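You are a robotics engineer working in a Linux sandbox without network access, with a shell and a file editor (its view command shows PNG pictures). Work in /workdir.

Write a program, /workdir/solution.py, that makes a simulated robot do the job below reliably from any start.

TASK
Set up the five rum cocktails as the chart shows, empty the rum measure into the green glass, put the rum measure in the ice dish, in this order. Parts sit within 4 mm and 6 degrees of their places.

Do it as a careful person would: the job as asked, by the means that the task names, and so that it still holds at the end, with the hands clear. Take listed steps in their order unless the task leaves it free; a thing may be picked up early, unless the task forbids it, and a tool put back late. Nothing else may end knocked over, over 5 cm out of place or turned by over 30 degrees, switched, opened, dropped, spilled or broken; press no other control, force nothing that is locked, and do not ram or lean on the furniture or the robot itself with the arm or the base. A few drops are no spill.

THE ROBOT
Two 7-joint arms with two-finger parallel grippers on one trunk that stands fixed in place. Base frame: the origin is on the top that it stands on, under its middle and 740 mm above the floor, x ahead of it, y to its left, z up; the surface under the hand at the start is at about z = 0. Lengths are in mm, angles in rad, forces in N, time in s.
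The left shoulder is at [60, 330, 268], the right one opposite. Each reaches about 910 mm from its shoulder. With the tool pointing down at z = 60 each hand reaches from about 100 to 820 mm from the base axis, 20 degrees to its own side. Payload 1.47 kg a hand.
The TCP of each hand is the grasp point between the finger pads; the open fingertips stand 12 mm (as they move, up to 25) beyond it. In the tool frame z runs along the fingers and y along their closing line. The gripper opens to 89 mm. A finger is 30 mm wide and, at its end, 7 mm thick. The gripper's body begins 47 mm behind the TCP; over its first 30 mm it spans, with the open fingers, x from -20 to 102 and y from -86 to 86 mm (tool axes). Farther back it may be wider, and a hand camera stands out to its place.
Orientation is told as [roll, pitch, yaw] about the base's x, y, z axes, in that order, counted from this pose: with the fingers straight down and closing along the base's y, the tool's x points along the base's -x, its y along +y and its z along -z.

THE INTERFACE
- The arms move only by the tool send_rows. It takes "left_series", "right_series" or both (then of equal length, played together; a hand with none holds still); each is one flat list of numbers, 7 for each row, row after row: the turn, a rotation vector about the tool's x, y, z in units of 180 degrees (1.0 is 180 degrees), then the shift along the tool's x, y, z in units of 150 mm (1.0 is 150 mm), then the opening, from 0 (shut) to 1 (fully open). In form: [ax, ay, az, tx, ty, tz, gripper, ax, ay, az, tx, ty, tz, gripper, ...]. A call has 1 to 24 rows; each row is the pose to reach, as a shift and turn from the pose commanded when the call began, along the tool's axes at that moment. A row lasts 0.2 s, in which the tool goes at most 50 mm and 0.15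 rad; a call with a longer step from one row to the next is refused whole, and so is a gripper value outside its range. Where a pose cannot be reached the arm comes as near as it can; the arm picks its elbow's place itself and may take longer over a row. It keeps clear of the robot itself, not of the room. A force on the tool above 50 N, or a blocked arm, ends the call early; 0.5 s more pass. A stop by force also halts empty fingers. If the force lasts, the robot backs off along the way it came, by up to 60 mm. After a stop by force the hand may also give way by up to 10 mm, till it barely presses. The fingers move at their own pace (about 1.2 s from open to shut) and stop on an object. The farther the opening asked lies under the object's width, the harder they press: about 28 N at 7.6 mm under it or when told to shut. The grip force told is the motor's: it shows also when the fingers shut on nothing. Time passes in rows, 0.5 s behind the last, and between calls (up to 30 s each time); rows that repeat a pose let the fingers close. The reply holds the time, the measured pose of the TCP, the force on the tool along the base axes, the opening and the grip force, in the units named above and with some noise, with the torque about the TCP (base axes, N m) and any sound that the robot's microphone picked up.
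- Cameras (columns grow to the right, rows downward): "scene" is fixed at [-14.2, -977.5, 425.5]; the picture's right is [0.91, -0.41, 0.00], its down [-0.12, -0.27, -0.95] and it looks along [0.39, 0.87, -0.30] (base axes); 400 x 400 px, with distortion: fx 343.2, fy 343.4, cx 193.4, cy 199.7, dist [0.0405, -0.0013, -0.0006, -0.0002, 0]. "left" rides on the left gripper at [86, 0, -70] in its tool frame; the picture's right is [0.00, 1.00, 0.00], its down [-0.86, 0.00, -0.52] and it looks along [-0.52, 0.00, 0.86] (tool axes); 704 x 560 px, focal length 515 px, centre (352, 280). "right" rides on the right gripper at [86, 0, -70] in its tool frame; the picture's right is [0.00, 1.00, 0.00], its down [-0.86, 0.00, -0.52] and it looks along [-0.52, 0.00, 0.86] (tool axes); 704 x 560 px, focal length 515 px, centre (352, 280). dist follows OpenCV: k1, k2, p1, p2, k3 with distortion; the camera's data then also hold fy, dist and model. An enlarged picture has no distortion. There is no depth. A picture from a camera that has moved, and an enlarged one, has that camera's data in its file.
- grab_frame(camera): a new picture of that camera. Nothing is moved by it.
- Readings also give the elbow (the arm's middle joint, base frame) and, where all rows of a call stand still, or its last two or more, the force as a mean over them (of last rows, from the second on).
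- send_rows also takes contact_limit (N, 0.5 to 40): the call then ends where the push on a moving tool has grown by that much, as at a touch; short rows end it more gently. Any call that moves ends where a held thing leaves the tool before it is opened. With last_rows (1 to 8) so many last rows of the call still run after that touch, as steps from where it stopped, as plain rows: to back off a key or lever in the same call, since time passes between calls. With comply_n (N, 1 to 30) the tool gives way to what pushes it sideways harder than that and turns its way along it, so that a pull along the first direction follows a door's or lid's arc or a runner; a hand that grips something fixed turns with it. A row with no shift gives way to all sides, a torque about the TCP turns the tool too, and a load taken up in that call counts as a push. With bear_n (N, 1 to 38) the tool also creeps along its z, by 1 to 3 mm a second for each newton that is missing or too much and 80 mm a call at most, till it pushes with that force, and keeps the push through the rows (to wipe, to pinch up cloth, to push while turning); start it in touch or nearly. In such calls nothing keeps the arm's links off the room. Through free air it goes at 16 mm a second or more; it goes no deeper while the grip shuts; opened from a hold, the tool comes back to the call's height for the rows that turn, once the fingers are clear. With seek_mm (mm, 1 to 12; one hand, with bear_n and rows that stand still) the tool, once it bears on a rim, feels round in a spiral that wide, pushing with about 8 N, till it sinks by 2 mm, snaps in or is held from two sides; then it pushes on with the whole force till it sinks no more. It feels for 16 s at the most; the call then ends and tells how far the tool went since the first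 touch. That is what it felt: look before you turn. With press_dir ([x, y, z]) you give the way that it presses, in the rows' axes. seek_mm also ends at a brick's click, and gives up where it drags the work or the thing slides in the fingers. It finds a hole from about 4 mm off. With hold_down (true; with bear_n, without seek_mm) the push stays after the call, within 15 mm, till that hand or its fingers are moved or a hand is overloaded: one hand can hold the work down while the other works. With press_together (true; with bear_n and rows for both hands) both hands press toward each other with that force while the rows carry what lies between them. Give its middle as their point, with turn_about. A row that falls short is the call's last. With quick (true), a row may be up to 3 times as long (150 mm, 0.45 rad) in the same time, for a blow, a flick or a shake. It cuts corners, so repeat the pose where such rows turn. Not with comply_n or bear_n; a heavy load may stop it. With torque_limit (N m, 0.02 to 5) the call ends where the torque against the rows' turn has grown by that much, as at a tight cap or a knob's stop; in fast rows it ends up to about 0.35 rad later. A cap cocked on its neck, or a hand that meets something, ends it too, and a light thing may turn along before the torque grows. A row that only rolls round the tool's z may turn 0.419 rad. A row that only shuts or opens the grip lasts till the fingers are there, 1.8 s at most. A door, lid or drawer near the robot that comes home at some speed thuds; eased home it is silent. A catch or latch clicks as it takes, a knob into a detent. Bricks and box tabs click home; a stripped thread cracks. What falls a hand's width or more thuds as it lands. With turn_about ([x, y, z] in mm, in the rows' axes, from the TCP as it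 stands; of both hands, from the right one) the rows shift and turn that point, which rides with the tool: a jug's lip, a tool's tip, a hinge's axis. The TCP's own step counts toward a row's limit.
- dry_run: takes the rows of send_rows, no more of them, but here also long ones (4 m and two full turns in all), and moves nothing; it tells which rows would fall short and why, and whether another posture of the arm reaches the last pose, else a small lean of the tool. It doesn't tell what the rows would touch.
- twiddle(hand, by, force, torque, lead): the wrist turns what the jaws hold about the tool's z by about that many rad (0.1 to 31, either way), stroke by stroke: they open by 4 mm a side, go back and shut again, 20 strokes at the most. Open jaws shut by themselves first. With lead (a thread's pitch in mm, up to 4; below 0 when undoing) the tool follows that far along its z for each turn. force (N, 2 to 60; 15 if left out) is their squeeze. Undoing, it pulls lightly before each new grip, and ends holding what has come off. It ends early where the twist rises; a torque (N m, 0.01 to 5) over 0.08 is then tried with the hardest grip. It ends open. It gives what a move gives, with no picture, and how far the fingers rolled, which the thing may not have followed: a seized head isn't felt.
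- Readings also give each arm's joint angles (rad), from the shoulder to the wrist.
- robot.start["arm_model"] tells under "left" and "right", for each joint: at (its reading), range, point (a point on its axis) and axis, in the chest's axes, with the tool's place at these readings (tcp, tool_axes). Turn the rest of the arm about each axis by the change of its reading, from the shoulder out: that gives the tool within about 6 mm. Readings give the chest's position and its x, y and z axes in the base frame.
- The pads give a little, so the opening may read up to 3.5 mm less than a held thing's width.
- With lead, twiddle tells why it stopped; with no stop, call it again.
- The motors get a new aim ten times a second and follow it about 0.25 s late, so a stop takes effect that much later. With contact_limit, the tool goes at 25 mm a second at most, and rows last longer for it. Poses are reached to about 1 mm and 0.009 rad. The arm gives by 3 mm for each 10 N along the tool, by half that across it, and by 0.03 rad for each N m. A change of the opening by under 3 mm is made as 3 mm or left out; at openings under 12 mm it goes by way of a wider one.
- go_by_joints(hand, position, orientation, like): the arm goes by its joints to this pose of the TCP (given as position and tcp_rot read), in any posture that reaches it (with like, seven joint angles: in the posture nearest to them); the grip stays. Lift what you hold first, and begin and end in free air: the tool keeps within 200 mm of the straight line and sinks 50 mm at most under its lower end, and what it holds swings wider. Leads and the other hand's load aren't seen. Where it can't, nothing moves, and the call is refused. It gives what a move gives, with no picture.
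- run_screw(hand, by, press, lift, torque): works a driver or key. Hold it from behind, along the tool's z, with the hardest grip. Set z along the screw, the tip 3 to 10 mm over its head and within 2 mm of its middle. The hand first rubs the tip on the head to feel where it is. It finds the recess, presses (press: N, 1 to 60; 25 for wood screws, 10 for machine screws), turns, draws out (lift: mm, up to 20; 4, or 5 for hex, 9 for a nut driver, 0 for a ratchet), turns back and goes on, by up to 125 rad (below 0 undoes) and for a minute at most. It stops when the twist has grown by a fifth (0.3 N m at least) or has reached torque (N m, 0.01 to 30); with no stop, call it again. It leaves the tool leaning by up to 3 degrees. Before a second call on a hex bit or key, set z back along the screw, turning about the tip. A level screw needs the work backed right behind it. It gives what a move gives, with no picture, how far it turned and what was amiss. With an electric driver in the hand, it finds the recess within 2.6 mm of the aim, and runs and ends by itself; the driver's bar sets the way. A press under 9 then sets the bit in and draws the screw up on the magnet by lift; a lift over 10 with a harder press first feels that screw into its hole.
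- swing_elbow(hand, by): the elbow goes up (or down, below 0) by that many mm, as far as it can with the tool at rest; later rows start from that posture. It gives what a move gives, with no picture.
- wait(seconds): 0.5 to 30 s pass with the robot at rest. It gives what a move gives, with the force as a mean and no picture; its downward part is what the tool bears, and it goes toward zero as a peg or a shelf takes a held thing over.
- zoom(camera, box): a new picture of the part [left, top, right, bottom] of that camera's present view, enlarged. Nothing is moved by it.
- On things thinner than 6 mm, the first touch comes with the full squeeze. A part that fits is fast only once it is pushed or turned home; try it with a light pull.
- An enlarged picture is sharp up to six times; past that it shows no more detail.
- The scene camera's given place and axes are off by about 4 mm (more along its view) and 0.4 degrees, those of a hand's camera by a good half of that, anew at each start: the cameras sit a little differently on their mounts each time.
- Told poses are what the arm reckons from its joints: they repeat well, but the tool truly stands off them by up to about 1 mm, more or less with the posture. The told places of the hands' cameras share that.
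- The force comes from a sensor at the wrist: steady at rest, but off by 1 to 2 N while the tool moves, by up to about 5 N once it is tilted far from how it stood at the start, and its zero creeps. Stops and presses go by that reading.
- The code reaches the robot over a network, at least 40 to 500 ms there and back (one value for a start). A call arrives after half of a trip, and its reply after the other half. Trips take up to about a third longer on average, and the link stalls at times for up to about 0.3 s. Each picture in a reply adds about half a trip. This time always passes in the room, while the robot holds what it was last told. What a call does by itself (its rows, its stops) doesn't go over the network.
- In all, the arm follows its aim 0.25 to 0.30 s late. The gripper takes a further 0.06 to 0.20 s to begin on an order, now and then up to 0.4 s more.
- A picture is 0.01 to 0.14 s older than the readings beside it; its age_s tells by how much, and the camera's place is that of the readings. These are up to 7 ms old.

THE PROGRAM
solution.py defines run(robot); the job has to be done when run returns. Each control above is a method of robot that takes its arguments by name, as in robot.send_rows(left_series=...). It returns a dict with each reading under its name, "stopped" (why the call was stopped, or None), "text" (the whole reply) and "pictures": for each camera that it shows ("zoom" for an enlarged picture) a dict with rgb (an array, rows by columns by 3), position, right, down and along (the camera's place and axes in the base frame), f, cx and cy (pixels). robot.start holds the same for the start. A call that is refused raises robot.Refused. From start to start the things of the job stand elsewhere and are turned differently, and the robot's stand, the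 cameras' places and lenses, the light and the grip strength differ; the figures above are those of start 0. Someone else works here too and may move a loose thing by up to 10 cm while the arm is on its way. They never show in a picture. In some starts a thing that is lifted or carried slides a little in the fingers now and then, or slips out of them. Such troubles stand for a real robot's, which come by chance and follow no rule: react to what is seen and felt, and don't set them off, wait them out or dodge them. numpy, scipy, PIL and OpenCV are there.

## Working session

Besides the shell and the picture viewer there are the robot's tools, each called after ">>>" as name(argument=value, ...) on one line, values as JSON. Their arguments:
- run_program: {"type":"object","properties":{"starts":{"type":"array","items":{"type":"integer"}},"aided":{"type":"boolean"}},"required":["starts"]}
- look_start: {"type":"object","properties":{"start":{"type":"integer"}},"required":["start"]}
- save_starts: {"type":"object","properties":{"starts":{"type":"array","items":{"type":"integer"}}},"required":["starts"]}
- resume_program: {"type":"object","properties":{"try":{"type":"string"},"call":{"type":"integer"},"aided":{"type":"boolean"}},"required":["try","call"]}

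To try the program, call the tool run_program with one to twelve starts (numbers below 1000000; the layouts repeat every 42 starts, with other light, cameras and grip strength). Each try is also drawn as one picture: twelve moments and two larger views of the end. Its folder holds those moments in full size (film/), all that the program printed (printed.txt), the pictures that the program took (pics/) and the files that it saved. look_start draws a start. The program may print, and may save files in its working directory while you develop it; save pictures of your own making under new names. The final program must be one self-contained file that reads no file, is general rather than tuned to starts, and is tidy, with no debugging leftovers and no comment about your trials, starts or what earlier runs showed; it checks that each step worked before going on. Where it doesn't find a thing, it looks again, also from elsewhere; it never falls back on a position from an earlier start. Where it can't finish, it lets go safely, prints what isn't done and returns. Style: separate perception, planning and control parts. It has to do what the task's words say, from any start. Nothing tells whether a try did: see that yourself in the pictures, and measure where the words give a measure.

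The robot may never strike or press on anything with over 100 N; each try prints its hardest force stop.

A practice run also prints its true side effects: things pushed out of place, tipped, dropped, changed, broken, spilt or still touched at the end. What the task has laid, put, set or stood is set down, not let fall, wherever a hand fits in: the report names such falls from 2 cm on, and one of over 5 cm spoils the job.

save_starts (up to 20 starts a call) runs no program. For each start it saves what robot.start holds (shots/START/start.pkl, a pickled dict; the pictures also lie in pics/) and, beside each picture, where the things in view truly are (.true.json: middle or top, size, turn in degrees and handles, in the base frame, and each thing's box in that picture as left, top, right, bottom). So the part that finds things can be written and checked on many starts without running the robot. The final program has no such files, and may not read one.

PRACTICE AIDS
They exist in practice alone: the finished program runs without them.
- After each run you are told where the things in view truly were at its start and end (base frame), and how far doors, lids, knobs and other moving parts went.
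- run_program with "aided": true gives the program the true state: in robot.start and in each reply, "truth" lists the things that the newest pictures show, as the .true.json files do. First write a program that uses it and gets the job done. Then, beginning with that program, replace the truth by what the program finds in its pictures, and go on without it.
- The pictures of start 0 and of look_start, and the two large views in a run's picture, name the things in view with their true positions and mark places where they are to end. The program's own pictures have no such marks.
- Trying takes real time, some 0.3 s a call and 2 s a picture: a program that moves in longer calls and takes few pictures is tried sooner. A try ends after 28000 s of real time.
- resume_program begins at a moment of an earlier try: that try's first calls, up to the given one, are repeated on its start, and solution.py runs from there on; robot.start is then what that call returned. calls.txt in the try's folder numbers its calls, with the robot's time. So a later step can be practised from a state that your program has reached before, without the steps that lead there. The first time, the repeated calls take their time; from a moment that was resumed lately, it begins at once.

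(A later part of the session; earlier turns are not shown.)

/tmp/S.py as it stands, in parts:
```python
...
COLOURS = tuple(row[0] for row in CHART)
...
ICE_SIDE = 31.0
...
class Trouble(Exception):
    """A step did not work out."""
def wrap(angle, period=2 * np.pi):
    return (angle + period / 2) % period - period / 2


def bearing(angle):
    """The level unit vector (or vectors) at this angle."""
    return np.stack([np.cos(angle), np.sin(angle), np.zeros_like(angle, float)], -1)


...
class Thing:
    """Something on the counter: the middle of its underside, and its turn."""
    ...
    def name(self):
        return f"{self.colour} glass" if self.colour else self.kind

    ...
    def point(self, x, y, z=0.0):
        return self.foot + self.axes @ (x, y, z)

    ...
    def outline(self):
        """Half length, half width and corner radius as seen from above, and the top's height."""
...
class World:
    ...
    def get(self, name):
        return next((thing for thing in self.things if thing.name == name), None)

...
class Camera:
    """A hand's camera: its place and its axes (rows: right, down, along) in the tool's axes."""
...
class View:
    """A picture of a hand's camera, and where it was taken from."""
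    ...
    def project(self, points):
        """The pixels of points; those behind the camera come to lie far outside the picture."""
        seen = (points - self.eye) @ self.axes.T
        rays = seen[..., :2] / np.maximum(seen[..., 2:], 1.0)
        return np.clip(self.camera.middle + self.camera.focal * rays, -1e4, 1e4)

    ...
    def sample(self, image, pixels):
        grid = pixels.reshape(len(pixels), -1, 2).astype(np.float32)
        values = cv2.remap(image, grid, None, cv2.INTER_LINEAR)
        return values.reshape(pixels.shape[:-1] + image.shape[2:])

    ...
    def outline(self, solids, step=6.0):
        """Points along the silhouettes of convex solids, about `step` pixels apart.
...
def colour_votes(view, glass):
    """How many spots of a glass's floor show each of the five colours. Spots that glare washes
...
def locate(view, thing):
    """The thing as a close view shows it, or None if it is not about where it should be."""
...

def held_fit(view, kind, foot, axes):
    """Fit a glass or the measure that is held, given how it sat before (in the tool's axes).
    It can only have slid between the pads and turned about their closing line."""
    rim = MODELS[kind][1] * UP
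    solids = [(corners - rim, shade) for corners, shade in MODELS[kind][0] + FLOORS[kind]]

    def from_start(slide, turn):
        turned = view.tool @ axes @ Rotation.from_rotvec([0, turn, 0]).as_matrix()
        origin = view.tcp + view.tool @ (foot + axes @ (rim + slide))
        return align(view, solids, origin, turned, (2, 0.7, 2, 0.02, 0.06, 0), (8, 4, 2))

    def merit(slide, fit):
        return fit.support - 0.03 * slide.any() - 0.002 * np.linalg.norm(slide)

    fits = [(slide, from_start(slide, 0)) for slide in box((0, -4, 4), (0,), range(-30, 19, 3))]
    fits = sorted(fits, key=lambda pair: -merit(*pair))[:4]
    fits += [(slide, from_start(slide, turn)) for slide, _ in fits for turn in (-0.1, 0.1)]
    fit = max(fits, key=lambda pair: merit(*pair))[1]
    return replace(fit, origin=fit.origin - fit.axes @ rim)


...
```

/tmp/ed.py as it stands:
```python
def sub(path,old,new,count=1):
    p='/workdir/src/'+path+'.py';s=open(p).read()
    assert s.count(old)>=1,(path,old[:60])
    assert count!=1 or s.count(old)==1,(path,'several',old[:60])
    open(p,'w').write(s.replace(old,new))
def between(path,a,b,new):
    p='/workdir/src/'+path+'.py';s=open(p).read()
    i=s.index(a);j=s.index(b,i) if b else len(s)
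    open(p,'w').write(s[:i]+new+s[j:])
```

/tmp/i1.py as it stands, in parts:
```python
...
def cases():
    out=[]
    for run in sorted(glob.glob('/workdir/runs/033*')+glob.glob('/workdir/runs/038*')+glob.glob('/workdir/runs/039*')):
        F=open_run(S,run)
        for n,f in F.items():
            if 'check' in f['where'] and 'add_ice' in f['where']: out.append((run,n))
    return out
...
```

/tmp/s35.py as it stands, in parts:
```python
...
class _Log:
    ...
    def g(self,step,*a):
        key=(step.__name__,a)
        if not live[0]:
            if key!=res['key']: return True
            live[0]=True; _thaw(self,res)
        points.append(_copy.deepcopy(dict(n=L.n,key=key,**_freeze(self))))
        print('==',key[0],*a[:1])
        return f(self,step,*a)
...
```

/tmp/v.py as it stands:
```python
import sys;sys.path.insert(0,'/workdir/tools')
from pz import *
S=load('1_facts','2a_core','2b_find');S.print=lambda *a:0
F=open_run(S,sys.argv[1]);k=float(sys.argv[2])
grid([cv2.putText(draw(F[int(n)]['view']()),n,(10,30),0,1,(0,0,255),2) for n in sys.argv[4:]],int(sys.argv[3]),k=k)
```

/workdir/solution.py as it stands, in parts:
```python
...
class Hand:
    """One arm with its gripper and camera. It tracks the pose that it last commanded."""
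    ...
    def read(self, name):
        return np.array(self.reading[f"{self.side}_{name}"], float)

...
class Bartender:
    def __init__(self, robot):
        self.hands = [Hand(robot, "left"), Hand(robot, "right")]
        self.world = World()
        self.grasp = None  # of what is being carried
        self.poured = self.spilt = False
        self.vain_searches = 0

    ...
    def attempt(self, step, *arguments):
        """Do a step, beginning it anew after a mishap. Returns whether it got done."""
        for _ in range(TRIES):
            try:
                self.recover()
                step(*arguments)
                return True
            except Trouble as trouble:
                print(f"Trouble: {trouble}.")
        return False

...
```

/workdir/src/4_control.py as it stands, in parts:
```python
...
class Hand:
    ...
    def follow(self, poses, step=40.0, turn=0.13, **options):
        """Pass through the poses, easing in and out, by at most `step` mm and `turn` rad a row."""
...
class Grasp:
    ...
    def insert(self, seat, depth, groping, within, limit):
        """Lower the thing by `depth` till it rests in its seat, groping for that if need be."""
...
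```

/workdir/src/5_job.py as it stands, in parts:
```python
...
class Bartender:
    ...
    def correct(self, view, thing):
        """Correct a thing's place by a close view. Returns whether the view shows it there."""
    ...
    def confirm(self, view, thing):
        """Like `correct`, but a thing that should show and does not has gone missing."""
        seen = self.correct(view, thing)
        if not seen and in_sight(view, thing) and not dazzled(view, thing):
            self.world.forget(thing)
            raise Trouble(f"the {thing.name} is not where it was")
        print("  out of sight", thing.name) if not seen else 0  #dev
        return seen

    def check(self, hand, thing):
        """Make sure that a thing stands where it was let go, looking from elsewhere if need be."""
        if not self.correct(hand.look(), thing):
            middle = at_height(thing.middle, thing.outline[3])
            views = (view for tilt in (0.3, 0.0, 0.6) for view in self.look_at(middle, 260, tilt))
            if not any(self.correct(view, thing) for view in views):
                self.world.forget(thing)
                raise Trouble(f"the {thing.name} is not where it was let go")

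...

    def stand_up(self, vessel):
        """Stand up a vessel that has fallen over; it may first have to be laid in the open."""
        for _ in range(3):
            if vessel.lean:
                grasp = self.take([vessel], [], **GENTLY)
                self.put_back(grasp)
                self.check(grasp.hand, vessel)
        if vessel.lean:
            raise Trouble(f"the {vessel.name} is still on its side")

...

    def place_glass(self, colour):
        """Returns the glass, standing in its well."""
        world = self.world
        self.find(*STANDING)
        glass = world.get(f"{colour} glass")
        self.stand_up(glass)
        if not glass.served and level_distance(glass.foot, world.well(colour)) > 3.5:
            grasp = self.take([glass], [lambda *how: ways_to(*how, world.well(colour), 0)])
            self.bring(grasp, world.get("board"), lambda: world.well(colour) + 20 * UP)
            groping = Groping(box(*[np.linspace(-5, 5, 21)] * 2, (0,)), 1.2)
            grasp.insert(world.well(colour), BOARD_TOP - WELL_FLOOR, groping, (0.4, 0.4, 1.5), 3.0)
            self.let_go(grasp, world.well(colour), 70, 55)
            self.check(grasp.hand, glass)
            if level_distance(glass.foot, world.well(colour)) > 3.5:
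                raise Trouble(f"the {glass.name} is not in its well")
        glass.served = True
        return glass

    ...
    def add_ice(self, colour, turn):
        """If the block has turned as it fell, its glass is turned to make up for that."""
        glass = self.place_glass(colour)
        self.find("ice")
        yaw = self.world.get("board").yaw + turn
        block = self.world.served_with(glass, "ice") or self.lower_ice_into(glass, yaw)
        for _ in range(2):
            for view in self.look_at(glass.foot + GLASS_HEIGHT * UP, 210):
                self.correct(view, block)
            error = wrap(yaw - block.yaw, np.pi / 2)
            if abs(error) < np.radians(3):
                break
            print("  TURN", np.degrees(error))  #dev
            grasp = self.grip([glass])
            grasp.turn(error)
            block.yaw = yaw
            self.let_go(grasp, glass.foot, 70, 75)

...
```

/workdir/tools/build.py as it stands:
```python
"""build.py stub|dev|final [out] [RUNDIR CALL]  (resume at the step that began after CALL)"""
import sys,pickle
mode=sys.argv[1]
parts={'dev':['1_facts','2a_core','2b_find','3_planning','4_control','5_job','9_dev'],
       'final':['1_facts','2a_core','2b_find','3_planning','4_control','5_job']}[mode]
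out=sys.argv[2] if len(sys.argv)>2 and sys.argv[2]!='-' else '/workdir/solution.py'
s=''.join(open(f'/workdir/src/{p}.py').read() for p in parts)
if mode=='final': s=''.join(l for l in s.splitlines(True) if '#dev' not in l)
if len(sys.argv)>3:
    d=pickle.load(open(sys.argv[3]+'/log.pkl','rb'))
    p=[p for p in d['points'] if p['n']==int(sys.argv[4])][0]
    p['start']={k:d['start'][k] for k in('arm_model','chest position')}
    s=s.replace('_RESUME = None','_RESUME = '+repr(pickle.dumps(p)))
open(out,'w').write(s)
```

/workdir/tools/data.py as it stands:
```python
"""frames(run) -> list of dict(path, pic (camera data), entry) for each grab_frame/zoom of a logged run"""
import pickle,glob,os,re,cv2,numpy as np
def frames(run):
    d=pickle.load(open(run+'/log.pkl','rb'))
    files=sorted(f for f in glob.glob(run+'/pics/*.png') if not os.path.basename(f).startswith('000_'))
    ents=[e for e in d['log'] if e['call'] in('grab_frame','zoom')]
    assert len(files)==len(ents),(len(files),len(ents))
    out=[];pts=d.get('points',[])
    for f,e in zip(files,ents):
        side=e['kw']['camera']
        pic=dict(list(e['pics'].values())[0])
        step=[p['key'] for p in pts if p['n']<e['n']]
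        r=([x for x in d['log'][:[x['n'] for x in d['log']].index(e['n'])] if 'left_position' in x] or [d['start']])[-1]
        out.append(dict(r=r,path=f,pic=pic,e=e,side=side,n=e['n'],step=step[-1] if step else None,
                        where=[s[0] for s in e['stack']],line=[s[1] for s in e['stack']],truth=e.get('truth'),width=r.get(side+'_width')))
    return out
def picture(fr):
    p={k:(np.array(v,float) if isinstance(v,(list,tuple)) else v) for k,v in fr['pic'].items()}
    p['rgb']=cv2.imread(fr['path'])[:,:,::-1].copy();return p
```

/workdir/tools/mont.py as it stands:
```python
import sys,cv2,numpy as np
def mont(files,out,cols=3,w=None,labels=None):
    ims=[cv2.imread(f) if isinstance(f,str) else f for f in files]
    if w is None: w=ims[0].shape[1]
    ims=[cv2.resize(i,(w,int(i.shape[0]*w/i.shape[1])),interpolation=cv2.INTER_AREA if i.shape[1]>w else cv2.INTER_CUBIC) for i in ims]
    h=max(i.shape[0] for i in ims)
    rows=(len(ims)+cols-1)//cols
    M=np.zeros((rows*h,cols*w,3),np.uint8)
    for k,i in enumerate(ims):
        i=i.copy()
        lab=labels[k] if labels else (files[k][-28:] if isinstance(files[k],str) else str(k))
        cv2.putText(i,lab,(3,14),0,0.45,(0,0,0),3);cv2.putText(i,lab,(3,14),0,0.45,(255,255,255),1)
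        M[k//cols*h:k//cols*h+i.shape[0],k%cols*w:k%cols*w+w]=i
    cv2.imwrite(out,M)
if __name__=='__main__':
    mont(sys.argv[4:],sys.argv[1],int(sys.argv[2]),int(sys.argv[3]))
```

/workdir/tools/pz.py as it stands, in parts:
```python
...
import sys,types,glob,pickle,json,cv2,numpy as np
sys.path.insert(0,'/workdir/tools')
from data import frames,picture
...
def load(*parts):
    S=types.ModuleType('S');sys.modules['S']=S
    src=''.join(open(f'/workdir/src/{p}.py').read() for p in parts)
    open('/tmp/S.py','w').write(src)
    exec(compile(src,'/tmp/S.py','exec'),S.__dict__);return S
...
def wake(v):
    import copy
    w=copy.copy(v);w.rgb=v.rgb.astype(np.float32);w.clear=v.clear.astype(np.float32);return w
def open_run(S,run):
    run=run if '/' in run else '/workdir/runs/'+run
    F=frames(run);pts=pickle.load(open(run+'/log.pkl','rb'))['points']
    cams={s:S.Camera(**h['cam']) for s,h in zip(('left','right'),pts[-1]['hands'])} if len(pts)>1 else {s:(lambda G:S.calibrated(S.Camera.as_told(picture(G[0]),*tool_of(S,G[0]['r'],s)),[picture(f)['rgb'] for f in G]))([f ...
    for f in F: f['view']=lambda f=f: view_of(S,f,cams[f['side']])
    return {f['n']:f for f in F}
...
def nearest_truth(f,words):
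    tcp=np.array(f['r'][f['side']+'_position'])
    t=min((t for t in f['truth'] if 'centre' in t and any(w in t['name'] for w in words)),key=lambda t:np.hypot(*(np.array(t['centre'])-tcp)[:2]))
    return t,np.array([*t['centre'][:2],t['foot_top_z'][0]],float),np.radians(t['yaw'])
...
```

```bash
cd /workdir && rm -rf runs/038_start18; python3 tools/judge.py runs/038_*; sed -i "s/if 'check' in f\['where'\] and 'add_ice' in f\['where'\]/if 'look_at' in f['where'] and 'add_ice' in f['where'] and 'find' not in f['where'] and 'check' not in f['where']/; s#glob.glob('/workdir/runs/033\*')+##; s#+glob.glob('/workdir/runs/039\*')##" /tmp/i1.py; python3 /tmp/i1.py; grep -c TURN runs/038*/log.txt | tr '\n' ' '
```

```text
038_start12    0/1.0/43   0/1.4/43  -1/0.0/43  0/0.7  0/1.6  0/0.7  0/0.5  0/0.5
038_start19    0/1.4/43   3/1.0/43  -1/1.4/43  1/1.1  0/1.2 -1/0.3  0/1.1  0/1.1
038_start20    0/1.4/43  -1/1.0/43   0/1.0/43 -1/0.0 -1/1.4 -1/1.0 -1/1.4 -1/1.0
038_start29    0/1.0/43   1/1.0/43   0/1.0/43  0/0.4  0/0.9  0/0.9  0/0.9  0/0.9
038_start3     0/1.0/43  -1/2.0/43  -5/1.0/43 -1/0.6 -1/0.7 -1/0.6 -1/0.6 -1/0.7
038_start36   -1/1.4/43   0/2.2/43  -2/1.0/43  0/0.6  0/0.7 -1/0.6  0/0.6 -1/0.7
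038_start37    0/2.0/43   0/1.4/43  -3/2.0/43  0/0.8  0/1.8  0/0.9  0/0.3  0/0.3
038_start38   -1/2.0/43   1/2.0/43   4/1.4/43  0/0.3  1/0.7  0/0.3  0/0.3  0/0.3
038_start39    0/1.0/43   1/1.0/43   0/1.4/43  0/0.5  0/0.7  0/1.4  0/1.4  0/0.7
038_start40    3/1.4/43   0/1.0/43   0/1.0/43  0/1.1  0/1.2  0/1.1  0/1.2  0/0.3
038_start41    2/1.0/43   0/1.4/43   2/1.0/43  0/0.3  0/1.1  0/1.1  0/0.3  1/1.0
038_start12 214 ang 1 d 276 0.3/0.62 -0.7/0.61 1.4/0.59 2.0/0.53 4.7/0.43 -13.8/0.37
038_start12 243 ang 0 d 276 -0.9/0.64 -0.1/0.61 3.1/0.58 1.3/0.57 5.0/0.51 6.0/0.43
038_start12 298 ang 1 d 281 0.3/0.56 -1.5/0.53 2.3/0.51 -3.5/0.50 5.1/0.42 -8.4/0.34
038_start19 225 ang 0 d 279 1.1/0.55 1.3/0.55 -0.7/0.54 4.9/0.51 -2.3/0.50 -8.9/0.32
038_start19 253 ang 0 d 280 -3.0/0.58 -2.3/0.57 -3.7/0.56 -4.4/0.51 5.4/0.37 10.2/0.26
038_start19 272 ang 0 d 279 -2.9/0.59 -1.9/0.59 -3.5/0.57 -4.3/0.53 5.0/0.43 -11.2/0.28
038_start19 301 ang 0 d 279 0.5/0.56 -1.6/0.52 -1.1/0.49 -5.0/0.42 9.3/0.37 10.3/0.33
038_start20 213 ang 0 d 283 -0.7/0.47 0.9/0.46 1.7/0.43 -2.1/0.41 7.3/0.35 0.4/0.32
038_start20 241 ang 1 d 282 -1.0/0.57 -2.2/0.55 0.7/0.54 -2.9/0.49 -6.3/0.42 9.2/0.35
038_start20 274 ang 1 d 283 -1.2/0.57 -0.6/0.55 -0.5/0.54 -2.1/0.52 -4.4/0.35 -14.2/0.27
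038_start29 220 ang 1 d 279 0.4/0.69 -0.5/0.65 -0.2/0.62 -3.0/0.58 -6.0/0.45 -11.9/0.35
038_start29 248 ang 1 d 279 -1.2/0.62 -2.9/0.59 -3.1/0.54 5.9/0.52 -5.3/0.38 -14.6/0.32
038_start29 269 ang 1 d 277 -0.0/0.66 0.0/0.57 2.6/0.52 5.5/0.48 6.6/0.43 -11.8/0.33
038_start29 300 ang 1 d 278 -0.5/0.68 -1.1/0.67 1.6/0.64 3.5/0.53 -5.9/0.39 -12.4/0.29
/038_start3 213 ang 1 d 274 -0.8/0.63 -2.8/0.60 4.0/0.53 5.9/0.45 -5.3/0.33 -10.7/0.27
/038_start3 243 ang 0 d 274 2.1/0.55 -0.1/0.53 -2.5/0.49 6.5/0.44 -6.1/0.39 -6.7/0.33
/038_start3 272 ang 1 d 274 4.5/0.49 -0.7/0.47 5.2/0.43 -4.1/0.39 -5.5/0.36 9.8/0.31
/038_start3 289 ang 0 d 275 4.5/0.45 2.9/0.44 -0.8/0.42 5.8/0.40 -7.3/0.34 10.8/0.30
038_start36 208 ang 0 d 279 0.3/0.54 3.0/0.50 -2.9/0.46 6.8/0.42 -7.7/0.33 0.7/0.30
038_start36 240 ang 1 d 274 -0.4/0.63 0.6/0.61 2.3/0.58 -5.6/0.51 0.4/0.43 -10.6/0.33
038_start36 269 ang 1 d 274 -0.1/0.64 -1.4/0.60 -0.6/0.56 -4.8/0.53 0.1/0.39 -13.3/0.28
038_start37 202 ang 1 d 283 1.0/0.59 1.5/0.54 -1.9/0.52 6.7/0.42 -8.0/0.34 11.1/0.30
038_start37 234 ang 0 d 281 -0.9/0.58 -1.5/0.57 -0.3/0.54 6.0/0.49 5.0/0.38 8.6/0.33
038_start37 265 ang 1 d 281 2.8/0.54 2.7/0.54 3.8/0.52 -1.1/0.51 -4.3/0.45 -8.4/0.28
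038_start37 283 ang 1 d 282 1.8/0.51 2.4/0.51 -3.0/0.47 4.3/0.42 -4.6/0.37 14.7/0.27
038_start38 222 ang 1 d 275 -4.4/0.62 0.5/0.58 4.7/0.54 -4.9/0.36 9.5/0.32 11.4/0.28
038_start38 245 ang 0 d 277 0.7/0.61 -1.5/0.53 3.8/0.47 0.8/0.38 -5.3/0.32 -13.1/0.27
038_start38 295 ang 1 d 277 -2.7/0.62 0.8/0.54 4.2/0.51 3.1/0.36 -5.9/0.30 15.5/0.26
038_start38 325 ang 0 d 276 0.4/0.54 1.3/0.51 -4.3/0.43 8.0/0.39 4.7/0.34 12.6/0.31
038_start39 213 ang 0 d 278 2.6/0.52 1.7/0.49 6.4/0.45 4.9/0.38 -8.8/0.32 18.4/0.27
038_start39 231 ang 1 d 278 0.1/0.52 -4.7/0.45 1.9/0.41 9.8/0.34 0.6/0.29 18.3/0.26
038_start39 263 ang 0 d 277 0.4/0.75 2.6/0.61 -2.8/0.54 0.3/0.49 9.8/0.38 -9.3/0.33
038_start39 292 ang 0 d 278 -0.2/0.65 0.2/0.65 1.4/0.62 -3.2/0.49 -13.9/0.32 -10.5/0.29
038_start40 224 ang 1 d 277 -2.9/0.59 -3.4/0.56 -1.1/0.55 2.1/0.48 -13.5/0.32 -13.5/0.29
038_start40 252 ang 0 d 278 -2.0/0.49 -0.4/0.46 -3.3/0.42 -4.5/0.35 -16.3/0.29 -12.4/0.28
038_start40 280 ang 0 d 279 -1.6/0.60 -1.6/0.59 -2.1/0.58 1.4/0.47 -7.8/0.41 9.9/0.32
038_start41 210 ang 0 d 273 -2.8/0.53 -3.8/0.53 2.0/0.50 -3.0/0.45 7.1/0.36 8.0/0.28
038_start41 241 ang 0 d 272 0.2/0.47 4.8/0.42 -7.3/0.40 8.1/0.35 -9.9/0.31 14.2/0.28
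038_start41 260 ang 0 d 272 -0.0/0.49 4.3/0.44 5.4/0.40 -5.3/0.38 11.0/0.35 -11.9/0.30
038_start41 288 ang 0 d 272 -1.2/0.51 -2.2/0.50 -7.0/0.45 5.7/0.35 -4.6/0.31 -13.0/0.24
038_start41 306 ang 0 d 272 -2.6/0.49 -0.2/0.48 5.6/0.35 -8.0/0.33 -0.9/0.31 -22.4/0.22
runs/038_start12/log.txt:0 runs/038_start19/log.txt:1 runs/038_start20/log.txt:0 runs/038_start29/log.txt:1 runs/038_start3/log.txt:1 runs/038_start36/log.txt:0 runs/038_start37/log.txt:1 runs/038_start38/log.txt:2 runs/038_start39/log.txt:1 runs/038_start40/log.txt:0 runs/038_start41/log.txt:2 
```

View /tmp/o.png

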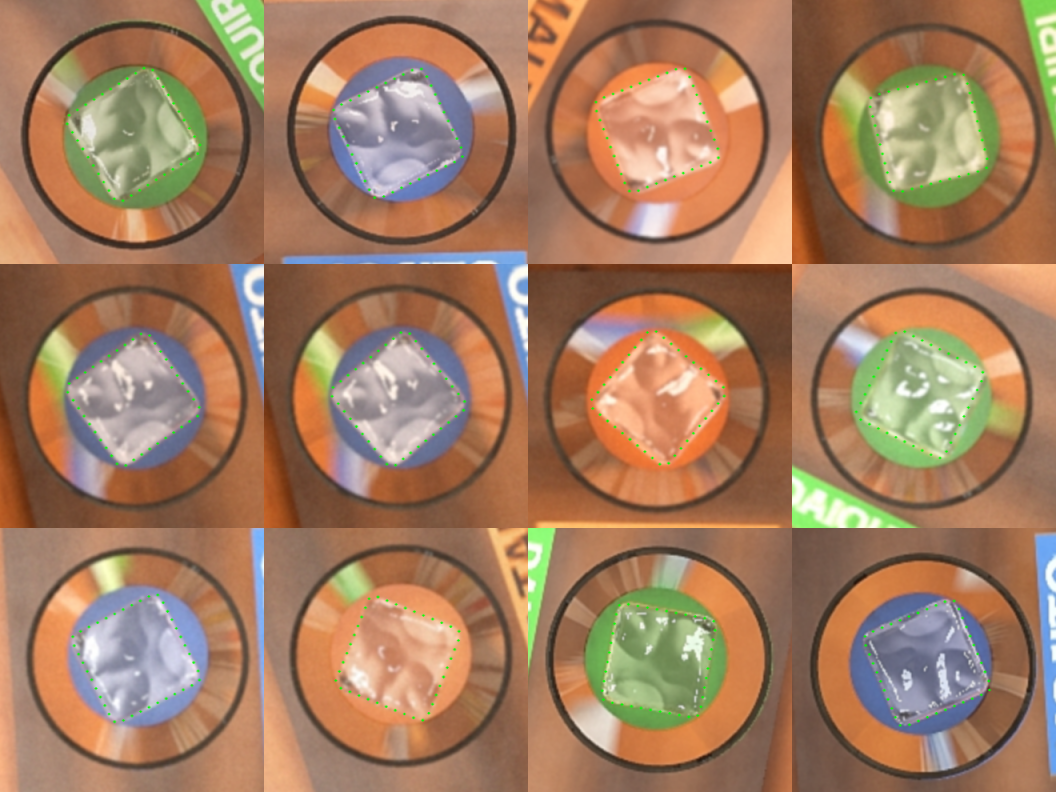

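```bash
cd /workdir && cat > /tmp/i2.py <<'EOF'
import sys;sys.path.insert(0,'/workdir/tools')
from pz import *
import os
S=load('1_facts','2a_core','2b_find');S.print=lambda *a:0
def cases():
    out=[]
    for run in sorted(glob.glob('/workdir/runs/03[4-9]*')+glob.glob('/workdir/runs/04*')):
        if not os.path.exists(run+'/log.pkl'): continue
        F=open_run(S,run)
        for n,f in F.items():
            w=f['where']
            if 'look_at' in w and 'add_ice' in w and 'find' not in w and 'check' not in w:
                v=f['view']();t,foot,yaw=nearest_truth(f,['ice block']);g=nearest_truth(f,['glass'])
                th=S.Thing('ice',g[1]+S.GLASS_FLOOR*S.UP,0.3,served=True)
                b=S.locate(v,th)
                if b: out.append((run[-11:],n,g[0]['name'],dict(v.__dict__,camera=v.camera.__dict__,rgb=v.rgb.astype(np.float16),clear=v.clear.astype(np.uint8)),b.foot,b.yaw,yaw,t['yaw']))
    return out
C=cases();pickle.dump(C,open('/tmp/ice.pkl','wb'));print(len(C),[c[-1] for c in C[:8]])
EOF
python3 /tmp/i2.py; cat > /tmp/i3.py <<'EOF'
import sys;sys.path.insert(0,'/workdir/tools')
from pz import *
S=load('1_facts','2a_core','2b_find')
C=pickle.load(open('/tmp/ice.pkl','rb'));V=[]
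for c in C:
    v=S.View.__new__(S.View);v.__dict__.update(c[3]);v.camera=S.Camera(**c[3]['camera']);V.append(wake(v))
def rep(name,E):
    E=np.array(E);print(name.ljust(28),f'mean {E.mean():.2f} sd {E.std():.2f} max {np.abs(E).max():.1f}');return E
deg=lambda a:np.degrees(S.wrap(a,np.pi/2))
E0=rep('fit',[deg(c[5]-c[6]) for c in C])
A=np.arange(144)*np.pi/72
def harm(v,foot,r0,r1,mode,z=28):
    R=np.linspace(r0,r1,9);P=foot+z*S.UP+R[:,None,None]*S.bearing(A)
    rgb=v.sample(v.rgb,v.project(P));s=cv2.cvtColor(rgb/255,cv2.COLOR_RGB2HSV)[...,1]
    lo,hi=np.percentile(s,[15,80])
    if mode=='sat': m=-s
    if mode=='clip': m=np.clip((hi-s)/(hi-lo),0.25,0.75)
    if mode=='clip2': m=np.clip((hi-s)/(hi-lo),0.15,0.5)
    return np.angle((m*np.exp(4j*A)).sum())/4+np.pi/4
for mode in('sat','clip','clip2'):
    for r0,r1 in((15,20),(16,19),(17,20),(16,21)):
        E=rep(f'{mode} {r0} {r1}',[deg(harm(v,c[4],r0,r1,mode)-c[6]) for v,c in zip(V,C)])
E=np.array([deg(harm(v,c[4],15,20,'clip')-c[6]) for v,c in zip(V,C)])
for n in('green','blue','orange'):
    k=[c[2].startswith(n) for c in C];print(n,E[k].round(1),E0[k].round(1),sep='\n')
EOF
python3 /tmp/i3.py
```

```text
Traceback (most recent call last):
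  File "/tmp/i2.py", line 18, in <module>
    C=cases();pickle.dump(C,open('/tmp/ice.pkl','wb'));print(len(C),[c[-1] for c in C[:8]])
  File "/tmp/i2.py", line 9, in cases
    F=open_run(S,run)
  File "/workdir/tools/pz.py", line 74, in open_run
    F=frames(run);pts=pickle.load(open(run+'/log.pkl','rb'))['points']
  File "/workdir/tools/data.py", line 7, in frames
    assert len(files)==len(ents),(len(files),len(ents))
           ^^^^^^^^^^^^^^^^^^^^^
AssertionError: (11, 10)
Traceback (most recent call last):
  File "/tmp/i3.py", line 4, in <module>
    C=pickle.load(open('/tmp/ice.pkl','rb'));V=[]
                  ~~~~^^^^^^^^^^^^^^^^^^^^^
FileNotFoundError: [Errno 2] No such file or directory: '/tmp/ice.pkl'
```

```bash
cd /workdir && sed -i "s#glob.glob('/workdir/runs/03\[4-9\]\*')+glob.glob('/workdir/runs/04\*')#glob.glob('/workdir/runs/038*')#" /tmp/i2.py && python3 /tmp/i2.py && python3 /tmp/i3.py
```

```text
41 [92.0, 117.0, 51.0, 89.0, 23.0, 27.0, 50.0, -101.0]
fit                          mean -0.25 sd 1.88 max 4.5
sat 15 20                    mean -0.30 sd 0.70 max 2.0
sat 16 19                    mean -0.18 sd 0.67 max 2.4
sat 17 20                    mean -0.02 sd 0.68 max 1.5
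sat 16 21                    mean -0.11 sd 0.99 max 2.6
clip 15 20                   mean -0.40 sd 0.81 max 2.5
clip 16 19                   mean -0.26 sd 0.74 max 2.5
clip 17 20                   mean -0.11 sd 0.69 max 1.5
clip 16 21                   mean -0.15 sd 0.94 max 2.3
clip2 15 20                  mean -0.24 sd 0.74 max 1.6
clip2 16 19                  mean -0.12 sd 0.65 max 1.7
clip2 17 20                  mean -0.04 sd 0.76 max 1.8
clip2 16 21                  mean -0.06 sd 0.99 max 2.6
green
[-0.8  0.1  0.4  0.9 -0.7  0.1  0.2  0.1 -0.3  0.4  0.2  0.  -1.7]
[ 0.3  1.1 -0.7  0.4 -0.8  0.3  1.  -4.4  0.7  2.6  0.1 -2.9 -2.8]
blue
[-0.7 -0.2  0.1  0.1 -0.8 -0.4  0.7 -0.1 -0.8 -1.2  0.5  0.4 -0.4  0.3]
[-0.9 -3.  -2.9 -1.  -1.2 -0.   2.1 -0.4 -0.9 -2.7  0.4 -2.   0.2 -0. ]
orange
[-1.1 -1.1 -2.1 -0.3  0.9  0.1 -1.  -1.4 -1.1 -0.3 -0.5  0.1 -2.5 -2.2]
[ 0.3  0.5 -1.2 -0.5  4.5  4.5 -0.1  2.8  1.8  0.4 -0.2 -1.6 -1.2 -2.6]
```

```bash
cd /workdir && cat > /tmp/e3.py <<'EOF'
import sys;sys.path.insert(0,'/tmp')
from ed import *
sub('2b_find','''def held_fit(''','''def ice_yaw(view, block):
    """The turn of a block in a glass, from straight above. Its pale corners, reaching out over
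    the coloured floor, tell that better than its bumpy outline."""
    angles = np.arange(144) * np.pi / 72
    spots = block.point(0, 0, ICE_SIDE - 3) + np.linspace(17, 20, 9)[:, None, None] * bearing(angles)
    colours = view.sample(view.rgb, view.project(spots))
    saturation = cv2.cvtColor(colours / 255, cv2.COLOR_RGB2HSV)[..., 1]
    turn = wrap(np.angle((saturation * np.exp(4j * angles)).sum()) / 4 - block.yaw, np.pi / 2)
    return block.yaw + turn if abs(turn) < np.radians(8) else block.yaw


def held_fit(''')
sub('5_job','''                self.correct(view, block)
            error''','''                if self.correct(view, block):
                    block.yaw = ice_yaw(view, block)
            error''')
EOF
python3 /tmp/e3.py; cat tools/data.py | head -30; cat > /tmp/c1.py <<'EOF'
import sys;sys.path.insert(0,'/workdir/tools')
from pz import *
import os
S=load('1_facts','2a_core','2b_find');S.print=lambda *a:0
R=[]
for run in sorted(glob.glob('/workdir/runs/02[5-9]*')+glob.glob('/workdir/runs/03[0-8]*')):
    try: F=open_run(S,run)
    except Exception as e: continue
    seen=set()
    for n,f in F.items():
        w=f['where']
        if 'grip' in w and 'place_glass' in w and 'stand_up' not in w or ('check' in w and 'place_glass' in w and 'look_at' not in w):
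            v=f['view']();G=[t for t in f['truth'] if t['name'].endswith('glass')]
            if not G: continue
            t=min(G,key=lambda t:np.hypot(*(np.array(t['centre'])-v.tcp)[:2]))
            if np.hypot(*(np.array(t['centre'])-v.tcp)[:2])>70 or abs(t['centre'][2]-47)>8: continue
            c=t['name'].split()[0];g=S.Thing('glass',np.array(t['centre'],float)-41*S.UP)
            vo=S.colour_votes(v,g);k=S.COLOURS.index(c)
            R.append((run[-11:],n,c,'check' if 'check' in w else 'high' if v.tcp[2]>150 else 'low',vo[k],np.delete(vo,k).max()))
pickle.dump(R,open('/tmp/c1.pkl','wb'))
for kind in('high','low','check'):
    for c in S.COLOURS:
        X=np.array([r[4:] for r in R if r[2]==c and r[3]==kind]);print(kind,c,len(X),'own pct',np.percentile(X[:,0],[0,5,25,50]).round(),'other',np.percentile(X[:,1],[50,95,100]).round(),'wrong',[(r[0],r[1],round(r[4]),round(r[5])) for r in R if r[2]==c and r[3]==kind and r[5]>r[4]][:4])
EOF
python3 /tmp/c1.py
```

```text
"""frames(run) -> list of dict(path, pic (camera data), entry) for each grab_frame/zoom of a logged run"""
import pickle,glob,os,re,cv2,numpy as np
def frames(run):
    d=pickle.load(open(run+'/log.pkl','rb'))
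    files=sorted(f for f in glob.glob(run+'/pics/*.png') if not os.path.basename(f).startswith('000_'))
    ents=[e for e in d['log'] if e['call'] in('grab_frame','zoom')]
    assert len(files)==len(ents),(len(files),len(ents))
    out=[];pts=d.get('points',[])
    for f,e in zip(files,ents):
        side=e['kw']['camera']
        pic=dict(list(e['pics'].values())[0])
        step=[p['key'] for p in pts if p['n']<e['n']]
        r=([x for x in d['log'][:[x['n'] for x in d['log']].index(e['n'])] if 'left_position' in x] or [d['start']])[-1]
        out.append(dict(r=r,path=f,pic=pic,e=e,side=side,n=e['n'],step=step[-1] if step else None,
                        where=[s[0] for s in e['stack']],line=[s[1] for s in e['stack']],truth=e.get('truth'),width=r.get(side+'_width')))
    return out
def picture(fr):
    p={k:(np.array(v,float) if isinstance(v,(list,tuple)) else v) for k,v in fr['pic'].items()}
    p['rgb']=cv2.imread(fr['path'])[:,:,::-1].copy();return p
high green 25 own pct [ 4.  5. 18. 19.] other [2. 3. 3.] wrong []
high blue 24 own pct [ 0.  0. 12. 17.] other [1. 2. 2.] wrong [('032_start28', 69, 0, 1), ('032_start28', 104, 0, 0), ('038_start38', 74, 0, 1), ('038_start41', 67, 0, 2)]
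high orange 26 own pct [ 3.  4. 19. 20.] other [1. 2. 2.] wrong []
high yellow 22 own pct [ 0.  3. 18. 20.] other [ 1.  1. 20.] wrong [('033_start30', 134, 0, 20)]
high red 25 own pct [ 0.  1. 18. 20.] other [ 1.  3. 11.] wrong [('033_start30', 163, 0, 11)]
low green 25 own pct [0. 1. 3. 4.] other [3. 6. 8.] wrong [('032_start25', 109, 2, 5), ('033_start24', 38, 3, 4), ('033_start34', 39, 0, 8), ('038_start38', 40, 4, 4)]
low blue 24 own pct [0. 0. 0. 2.] other [1. 2. 3.] wrong [('032_start24', 235, 0, 2), ('032_start25', 143, 0, 1), ('032_start25', 176, 0, 1), ('033_start24', 66, 0, 1)]
low orange 26 own pct [4. 4. 6. 7.] other [1. 1. 2.] wrong []
low yellow 22 own pct [0. 4. 6. 7.] other [0. 1. 3.] wrong [('033_start30', 136, 0, 3)]
low red 24 own pct [0. 1. 5. 6.] other [1. 5. 6.] wrong [('033_start30', 165, 0, 6), ('038_start38', 170, 2, 6)]
check green 37 own pct [4. 4. 5. 6.] other [2. 4. 6.] wrong [('038_start38', 60, 4, 6), ('038_start41', 60, 4, 5)]
check blue 34 own pct [0. 0. 0. 3.] other [0. 1. 2.] wrong [('027_start14', 90, 0, 1), ('027_start15', 101, 0, 0), ('027_start16', 134, 0, 0), ('/027_start9', 90, 0, 0)]
check orange 33 own pct [6. 7. 8. 9.] other [0. 2. 3.] wrong []
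check yellow 31 own pct [2. 3. 7. 8.] other [0. 1. 5.] wrong [('033_start30', 155, 3, 5)]
check red 32 own pct [0. 4. 6. 7.] other [1. 4. 4.] wrong [('/027_start7', 191, 4, 4), ('033_start30', 185, 0, 4)]
```

```bash
cd /workdir && grep -h "colours" runs/033_start30/log.txt | head -3; cat /tmp/v2.py | head -12; python3 /tmp/v.py 033_start30 0.5 3 134 163 4 7 10 14; grep -h "colours" runs/03[038]*/log.txt | grep "'green', 'blue', 'orange', 'yellow', 'red'" | cut -d']' -f3- | cut -c1-120
```

```text
[29] colours ['green', 'blue', 'orange', 'yellow', 'red'] [[0, 0, 2, 0, 64], [74, 0, 0, 4, 0], [0, 16, 0, 0, 1], [0, 0, 56, 1, 1], [0, 0, 1, 5, 0]]
import sys,glob,cv2,numpy as np
sys.path.insert(0,'/workdir/tools')
from pz import grid
# v2.py scale cols run:idx ...
ims=[]
for a in sys.argv[3:]:
    r,i=a.split(':');f=sorted(glob.glob(f'/workdir/runs/{r}/pics/*_[lr]*.png'))
    f=[x for x in f if not x.split('/')[-1].startswith('000')][int(i)];ims.append(cv2.putText(cv2.imread(f),f.split('/')[-1],(10,30),0,1,(0,0,255),2))
grid(ims,int(sys.argv[2]),k=float(sys.argv[1]))
 [[69, 0, 0, 1, 0], [0, 0, 64, 1, 3], [0, 1, 0, 0, 1], [0, 0, 2, 0, 19], [0, 0, 0, 5, 0]]
 [[0, 0, 58, 5, 0], [0, 0, 2, 0, 69], [7, 0, 0, 2, 0], [0, 0, 1, 30, 0], [0, 28, 1, 1, 3]]
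 [[0, 0, 0, 0, 11], [13, 0, 0, 2, 0], [0, 0, 4, 1, 0], [0, 4, 0, 0, 1], [0, 0, 0, 12, 0]]
 [[1, 0, 0, 75, 0], [0, 0, 2, 0, 62], [0, 43, 0, 0, 1], [0, 0, 69, 1, 1], [54, 0, 0, 3, 0]]
 [[0, 0, 27, 0, 2], [18, 0, 0, 3, 0], [0, 0, 0, 0, 2], [0, 0, 0, 2, 0], [0, 22, 0, 0, 0]]
 [[0, 0, 0, 27, 0], [0, 53, 0, 0, 1], [0, 0, 3, 0, 52], [0, 0, 25, 1, 0], [6, 0, 0, 2, 0]]
 [[0, 0, 2, 0, 77], [0, 0, 1, 57, 0], [0, 10, 0, 0, 0], [41, 0, 0, 5, 0], [0, 0, 59, 1, 1]]
 [[0, 0, 2, 0, 64], [74, 0, 0, 4, 0], [0, 16, 0, 0, 1], [0, 0, 56, 1, 1], [0, 0, 1, 5, 0]]
 [[0, 0, 1, 0, 80], [52, 0, 0, 7, 0], [0, 0, 0, 15, 0], [0, 0, 26, 1, 1], [0, 53, 0, 0, 2]]
 [[1, 0, 0, 70, 0], [68, 0, 0, 4, 0], [0, 0, 68, 1, 2], [0, 0, 2, 0, 74], [0, 28, 0, 0, 2]]
 [[0, 0, 0, 2, 0], [0, 0, 0, 0, 14], [0, 28, 0, 0, 2], [0, 0, 3, 17, 0], [0, 0, 20, 0, 1]]
 [[0, 0, 29, 1, 1], [54, 0, 0, 4, 0], [0, 11, 0, 0, 0], [0, 0, 1, 0, 50], [1, 0, 0, 29, 0]]
 [[18, 0, 0, 5, 0], [0, 18, 0, 0, 1], [0, 0, 2, 0, 28], [1, 0, 1, 57, 0], [0, 0, 7, 2, 0]]
 [[0, 0, 58, 4, 0], [7, 0, 0, 2, 0], [0, 0, 2, 0, 69], [0, 28, 1, 1, 3], [0, 0, 1, 30, 0]]
 [[0, 0, 0, 0, 11], [13, 0, 0, 2, 0], [0, 0, 3, 1, 0], [0, 4, 0, 0, 1], [0, 0, 0, 12, 0]]
 [[0, 9, 0, 0, 1], [0, 0, 23, 0, 1], [0, 0, 1, 0, 19], [2, 0, 0, 52, 0], [21, 0, 0, 2, 0]]
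 [[49, 0, 0, 5, 0], [0, 0, 7, 0, 1], [0, 9, 0, 0, 1], [0, 0, 1, 34, 0], [0, 0, 4, 0, 41]]
 [[0, 0, 2, 0, 70], [0, 16, 0, 0, 2], [0, 0, 3, 44, 0], [0, 0, 60, 1, 3], [69, 0, 1, 4, 0]]
 [[1, 0, 1, 60, 0], [0, 61, 0, 0, 1], [46, 0, 0, 3, 0], [0, 0, 74, 2, 1], [0, 0, 0, 0, 8]]
 [[65, 0, 1, 3, 0], [1, 0, 1, 62, 0], [0, 53, 1, 0, 2], [0, 0, 3, 0, 55], [0, 0, 66, 2, 1]]
 [[0, 0, 66, 1, 3], [0, 0, 3, 0, 62], [34, 0, 0, 7, 0], [0, 51, 0, 0, 3], [1, 0, 2, 45, 0]]
 [[2, 0, 0, 43, 0], [0, 0, 41, 3, 1], [0, 0, 1, 0, 72], [0, 29, 0, 0, 1], [59, 0, 0, 2, 0]]
 [[64, 0, 0, 4, 0], [0, 0, 2, 0, 65], [0, 0, 0, 33, 0], [0, 0, 70, 2, 1], [0, 37, 0, 0, 3]]
```

View /tmp/o.png

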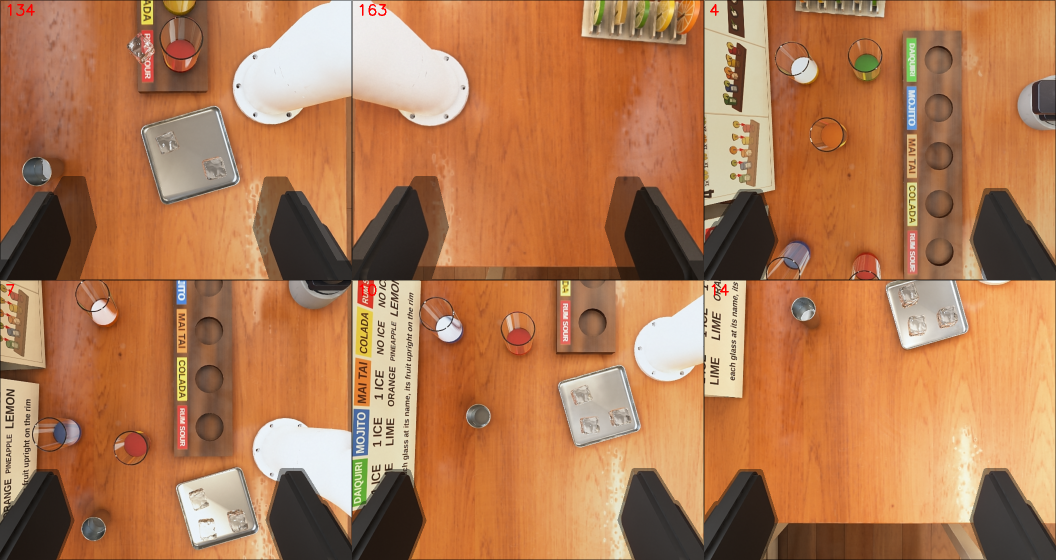

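```bash
cd /workdir && for f in runs/0[23]*/log.txt runs/04*/log.txt; do awk -v f=$f '/==/{s=$0} /STOP|SLID/{print substr(f,6,12), s, substr($0,1,110)}' $f; done | grep -v "forearm" | cut -c1-170 | head -50; ls -d runs/0[23]*_start* | wc -l
```

```text
027_start14/ [0] == place_glass green [47]   SLID
027_start15/ [101] == place_glass orange [119] STOP stopped in row 7 (left hand): the held thing left the tool; the commanded pose is now the measured 
027_start16/ [134] == place_glass orange [153]   SLID
027_start16/ [194] == place_glass red [217]   SLID
027_start33/ [410] == add_rum [442] STOP stopped in row 18 (right hand): the held thing left the tool; the commanded pose is now the measure
027_start6/l [118] == place_glass yellow [137]   SLID
027_start6/l [428] == add_rum [460]   SLID
027_start9/l [433] == add_rum [467]   SLID
031_start15/ [101] == place_glass orange [118] STOP stopped in row 7 (left hand): the held thing left the tool; the commanded pose is now the measured 
032_start24/ [255] == place_glass orange [281]   SLID
032_start25/ [130] == place_glass blue [160]   SLID
032_start27/ [278] == place_glass red [333]   SLID
032_start28/ [0] == place_glass green [46]   SLID
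032_start28/ [57] == place_glass blue [89]   SLID
033_start31/ [0] == place_glass green [116] STOP stopped in row 5 (left hand): the held thing left the tool; the commanded pose is now the measured 
036_start35/ [117] == place_glass yellow [140]   SLID
038_start29/ [162] == place_glass red [180]   SLID
038_start3/l [151] == place_glass red [169]   SLID
038_start39/ [60] == place_glass blue [79]   SLID
038_start39/ [445] == add_rum [476]   SLID
68
```

```bash
cd /workdir && grep -A25 "== add_rum" runs/027_start33/log.txt | cut -c1-150; cat > /tmp/e4.py <<'EOF'
import sys;sys.path.insert(0,'/tmp')
from ed import *
sub('5_job','''    def check(self, hand, thing):''','''    def confirm_colour(self, view, glass):
        """Glare may have let two glasses be taken for each other from afar."""
        votes = colour_votes(view, glass)
        shown = self.world.get(f"{COLOURS[votes.argmax()]} glass")
        if votes.max() > 10 and shown is not glass and not (shown.served or glass.served):
            glass.colour, shown.colour = shown.colour, glass.colour
            raise Trouble(f"that is the {glass.name}")

    def check(self, hand, thing):''')
sub('5_job','''                self.correct(view, thing)
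            hand.follow([hovering''','''                self.correct(view, thing)
            if thing.shape == "glass":
                self.confirm_colour(view, thing)
            hand.follow([hovering''')
EOF
python3 /tmp/e4.py; sed -i 's/, self.place - self.aim_place, \[l for l in self.reading.*  #dev/)  #dev/' src/4_control.py; grep -n ELBOW src/4_control.py; python3 tools/build.py dev
```

```text
[410] == add_rum
[414] plan right 0.95 2.01
[418]   loc measure [ 0.57 -1.03  0.66] 0.0 s0.86 m0.86 v1.00
[420]   loc measure [0.08 0.16 1.01] 0.0 s0.67 m0.67 v0.90
[430]   loc green glass [ 0.12 -0.29  0.66] 0.0 s0.79 m0.79 v0.90
[433]   rum 0.24
[438]   held [-0.16  0.    0.95] -0.6 s0.74
[438]   rum 0.07
[442] STOP stopped in row 18 (right hand): the held thing left the tool; the commanded pose is now the measured one
[442] SOUND heard thud
[442] Trouble: stopped in row 18 (right hand): the held thing left the tool; the commanded pose is now the measured one.
[451] unmoved measure [-25.53   0.58   0.  ] 0.04
[451] cand measure [371.38 183.99] 0.84 True
[451]   ice peaks [0.06, 0.06, 0.06, 0.06]
[451] found board 219 -199 -90; dish 196 182 63; rack 399 -441 51; measure 371 184 0
[453] plan left -0.8 2.02
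[457]   out of sight measure
[459]   loc measure [-1.46  0.76 -0.26] 0.0 s0.67 m0.67 v1.00
[469]   held [-2.4   0.   -0.82] 3.0 s0.22
[470]   out of sight dish
[472]   loc dish [ 0.26 -0.61  0.29] -0.3 s0.89 m0.89 v0.30
[475]   insert [0. 0. 0.] True [-0.19  0.49 -0.7 ] [0.6 0.7 0.6]
[478]   loc measure [ 2.49 -1.48  0.49] 0.0 s0.64 m0.64 v1.00
[478] == stand_clear
[482] All done.
real 1159s {'go_by_joints': 48, 'dry_run': 51, 'send_rows': 770, 'grab_frame': 137, 'wait': 10}
182:            print("  ELBOW", round(height), round(sag), round(self.read("elbow")[2]))  #dev
```

```bash
cd /workdir && cat > /tmp/e5.py <<'EOF'
import sys;sys.path.insert(0,'/tmp')
from ed import *
sub('5_job','''        self.hands = [Hand(robot, "left"), Hand(robot, "right")]
''','''        self.hands = [Hand(robot, "left"), Hand(robot, "right")]
        self.mishaps = Trouble, robot.Refused
''')
sub('5_job','except Trouble as trouble:','except self.mishaps as trouble:')
EOF
python3 /tmp/e5.py; python3 tools/build.py dev; python3 -c "import ast;ast.parse(open('solution.py').read())"
```

```text
(no output)
```

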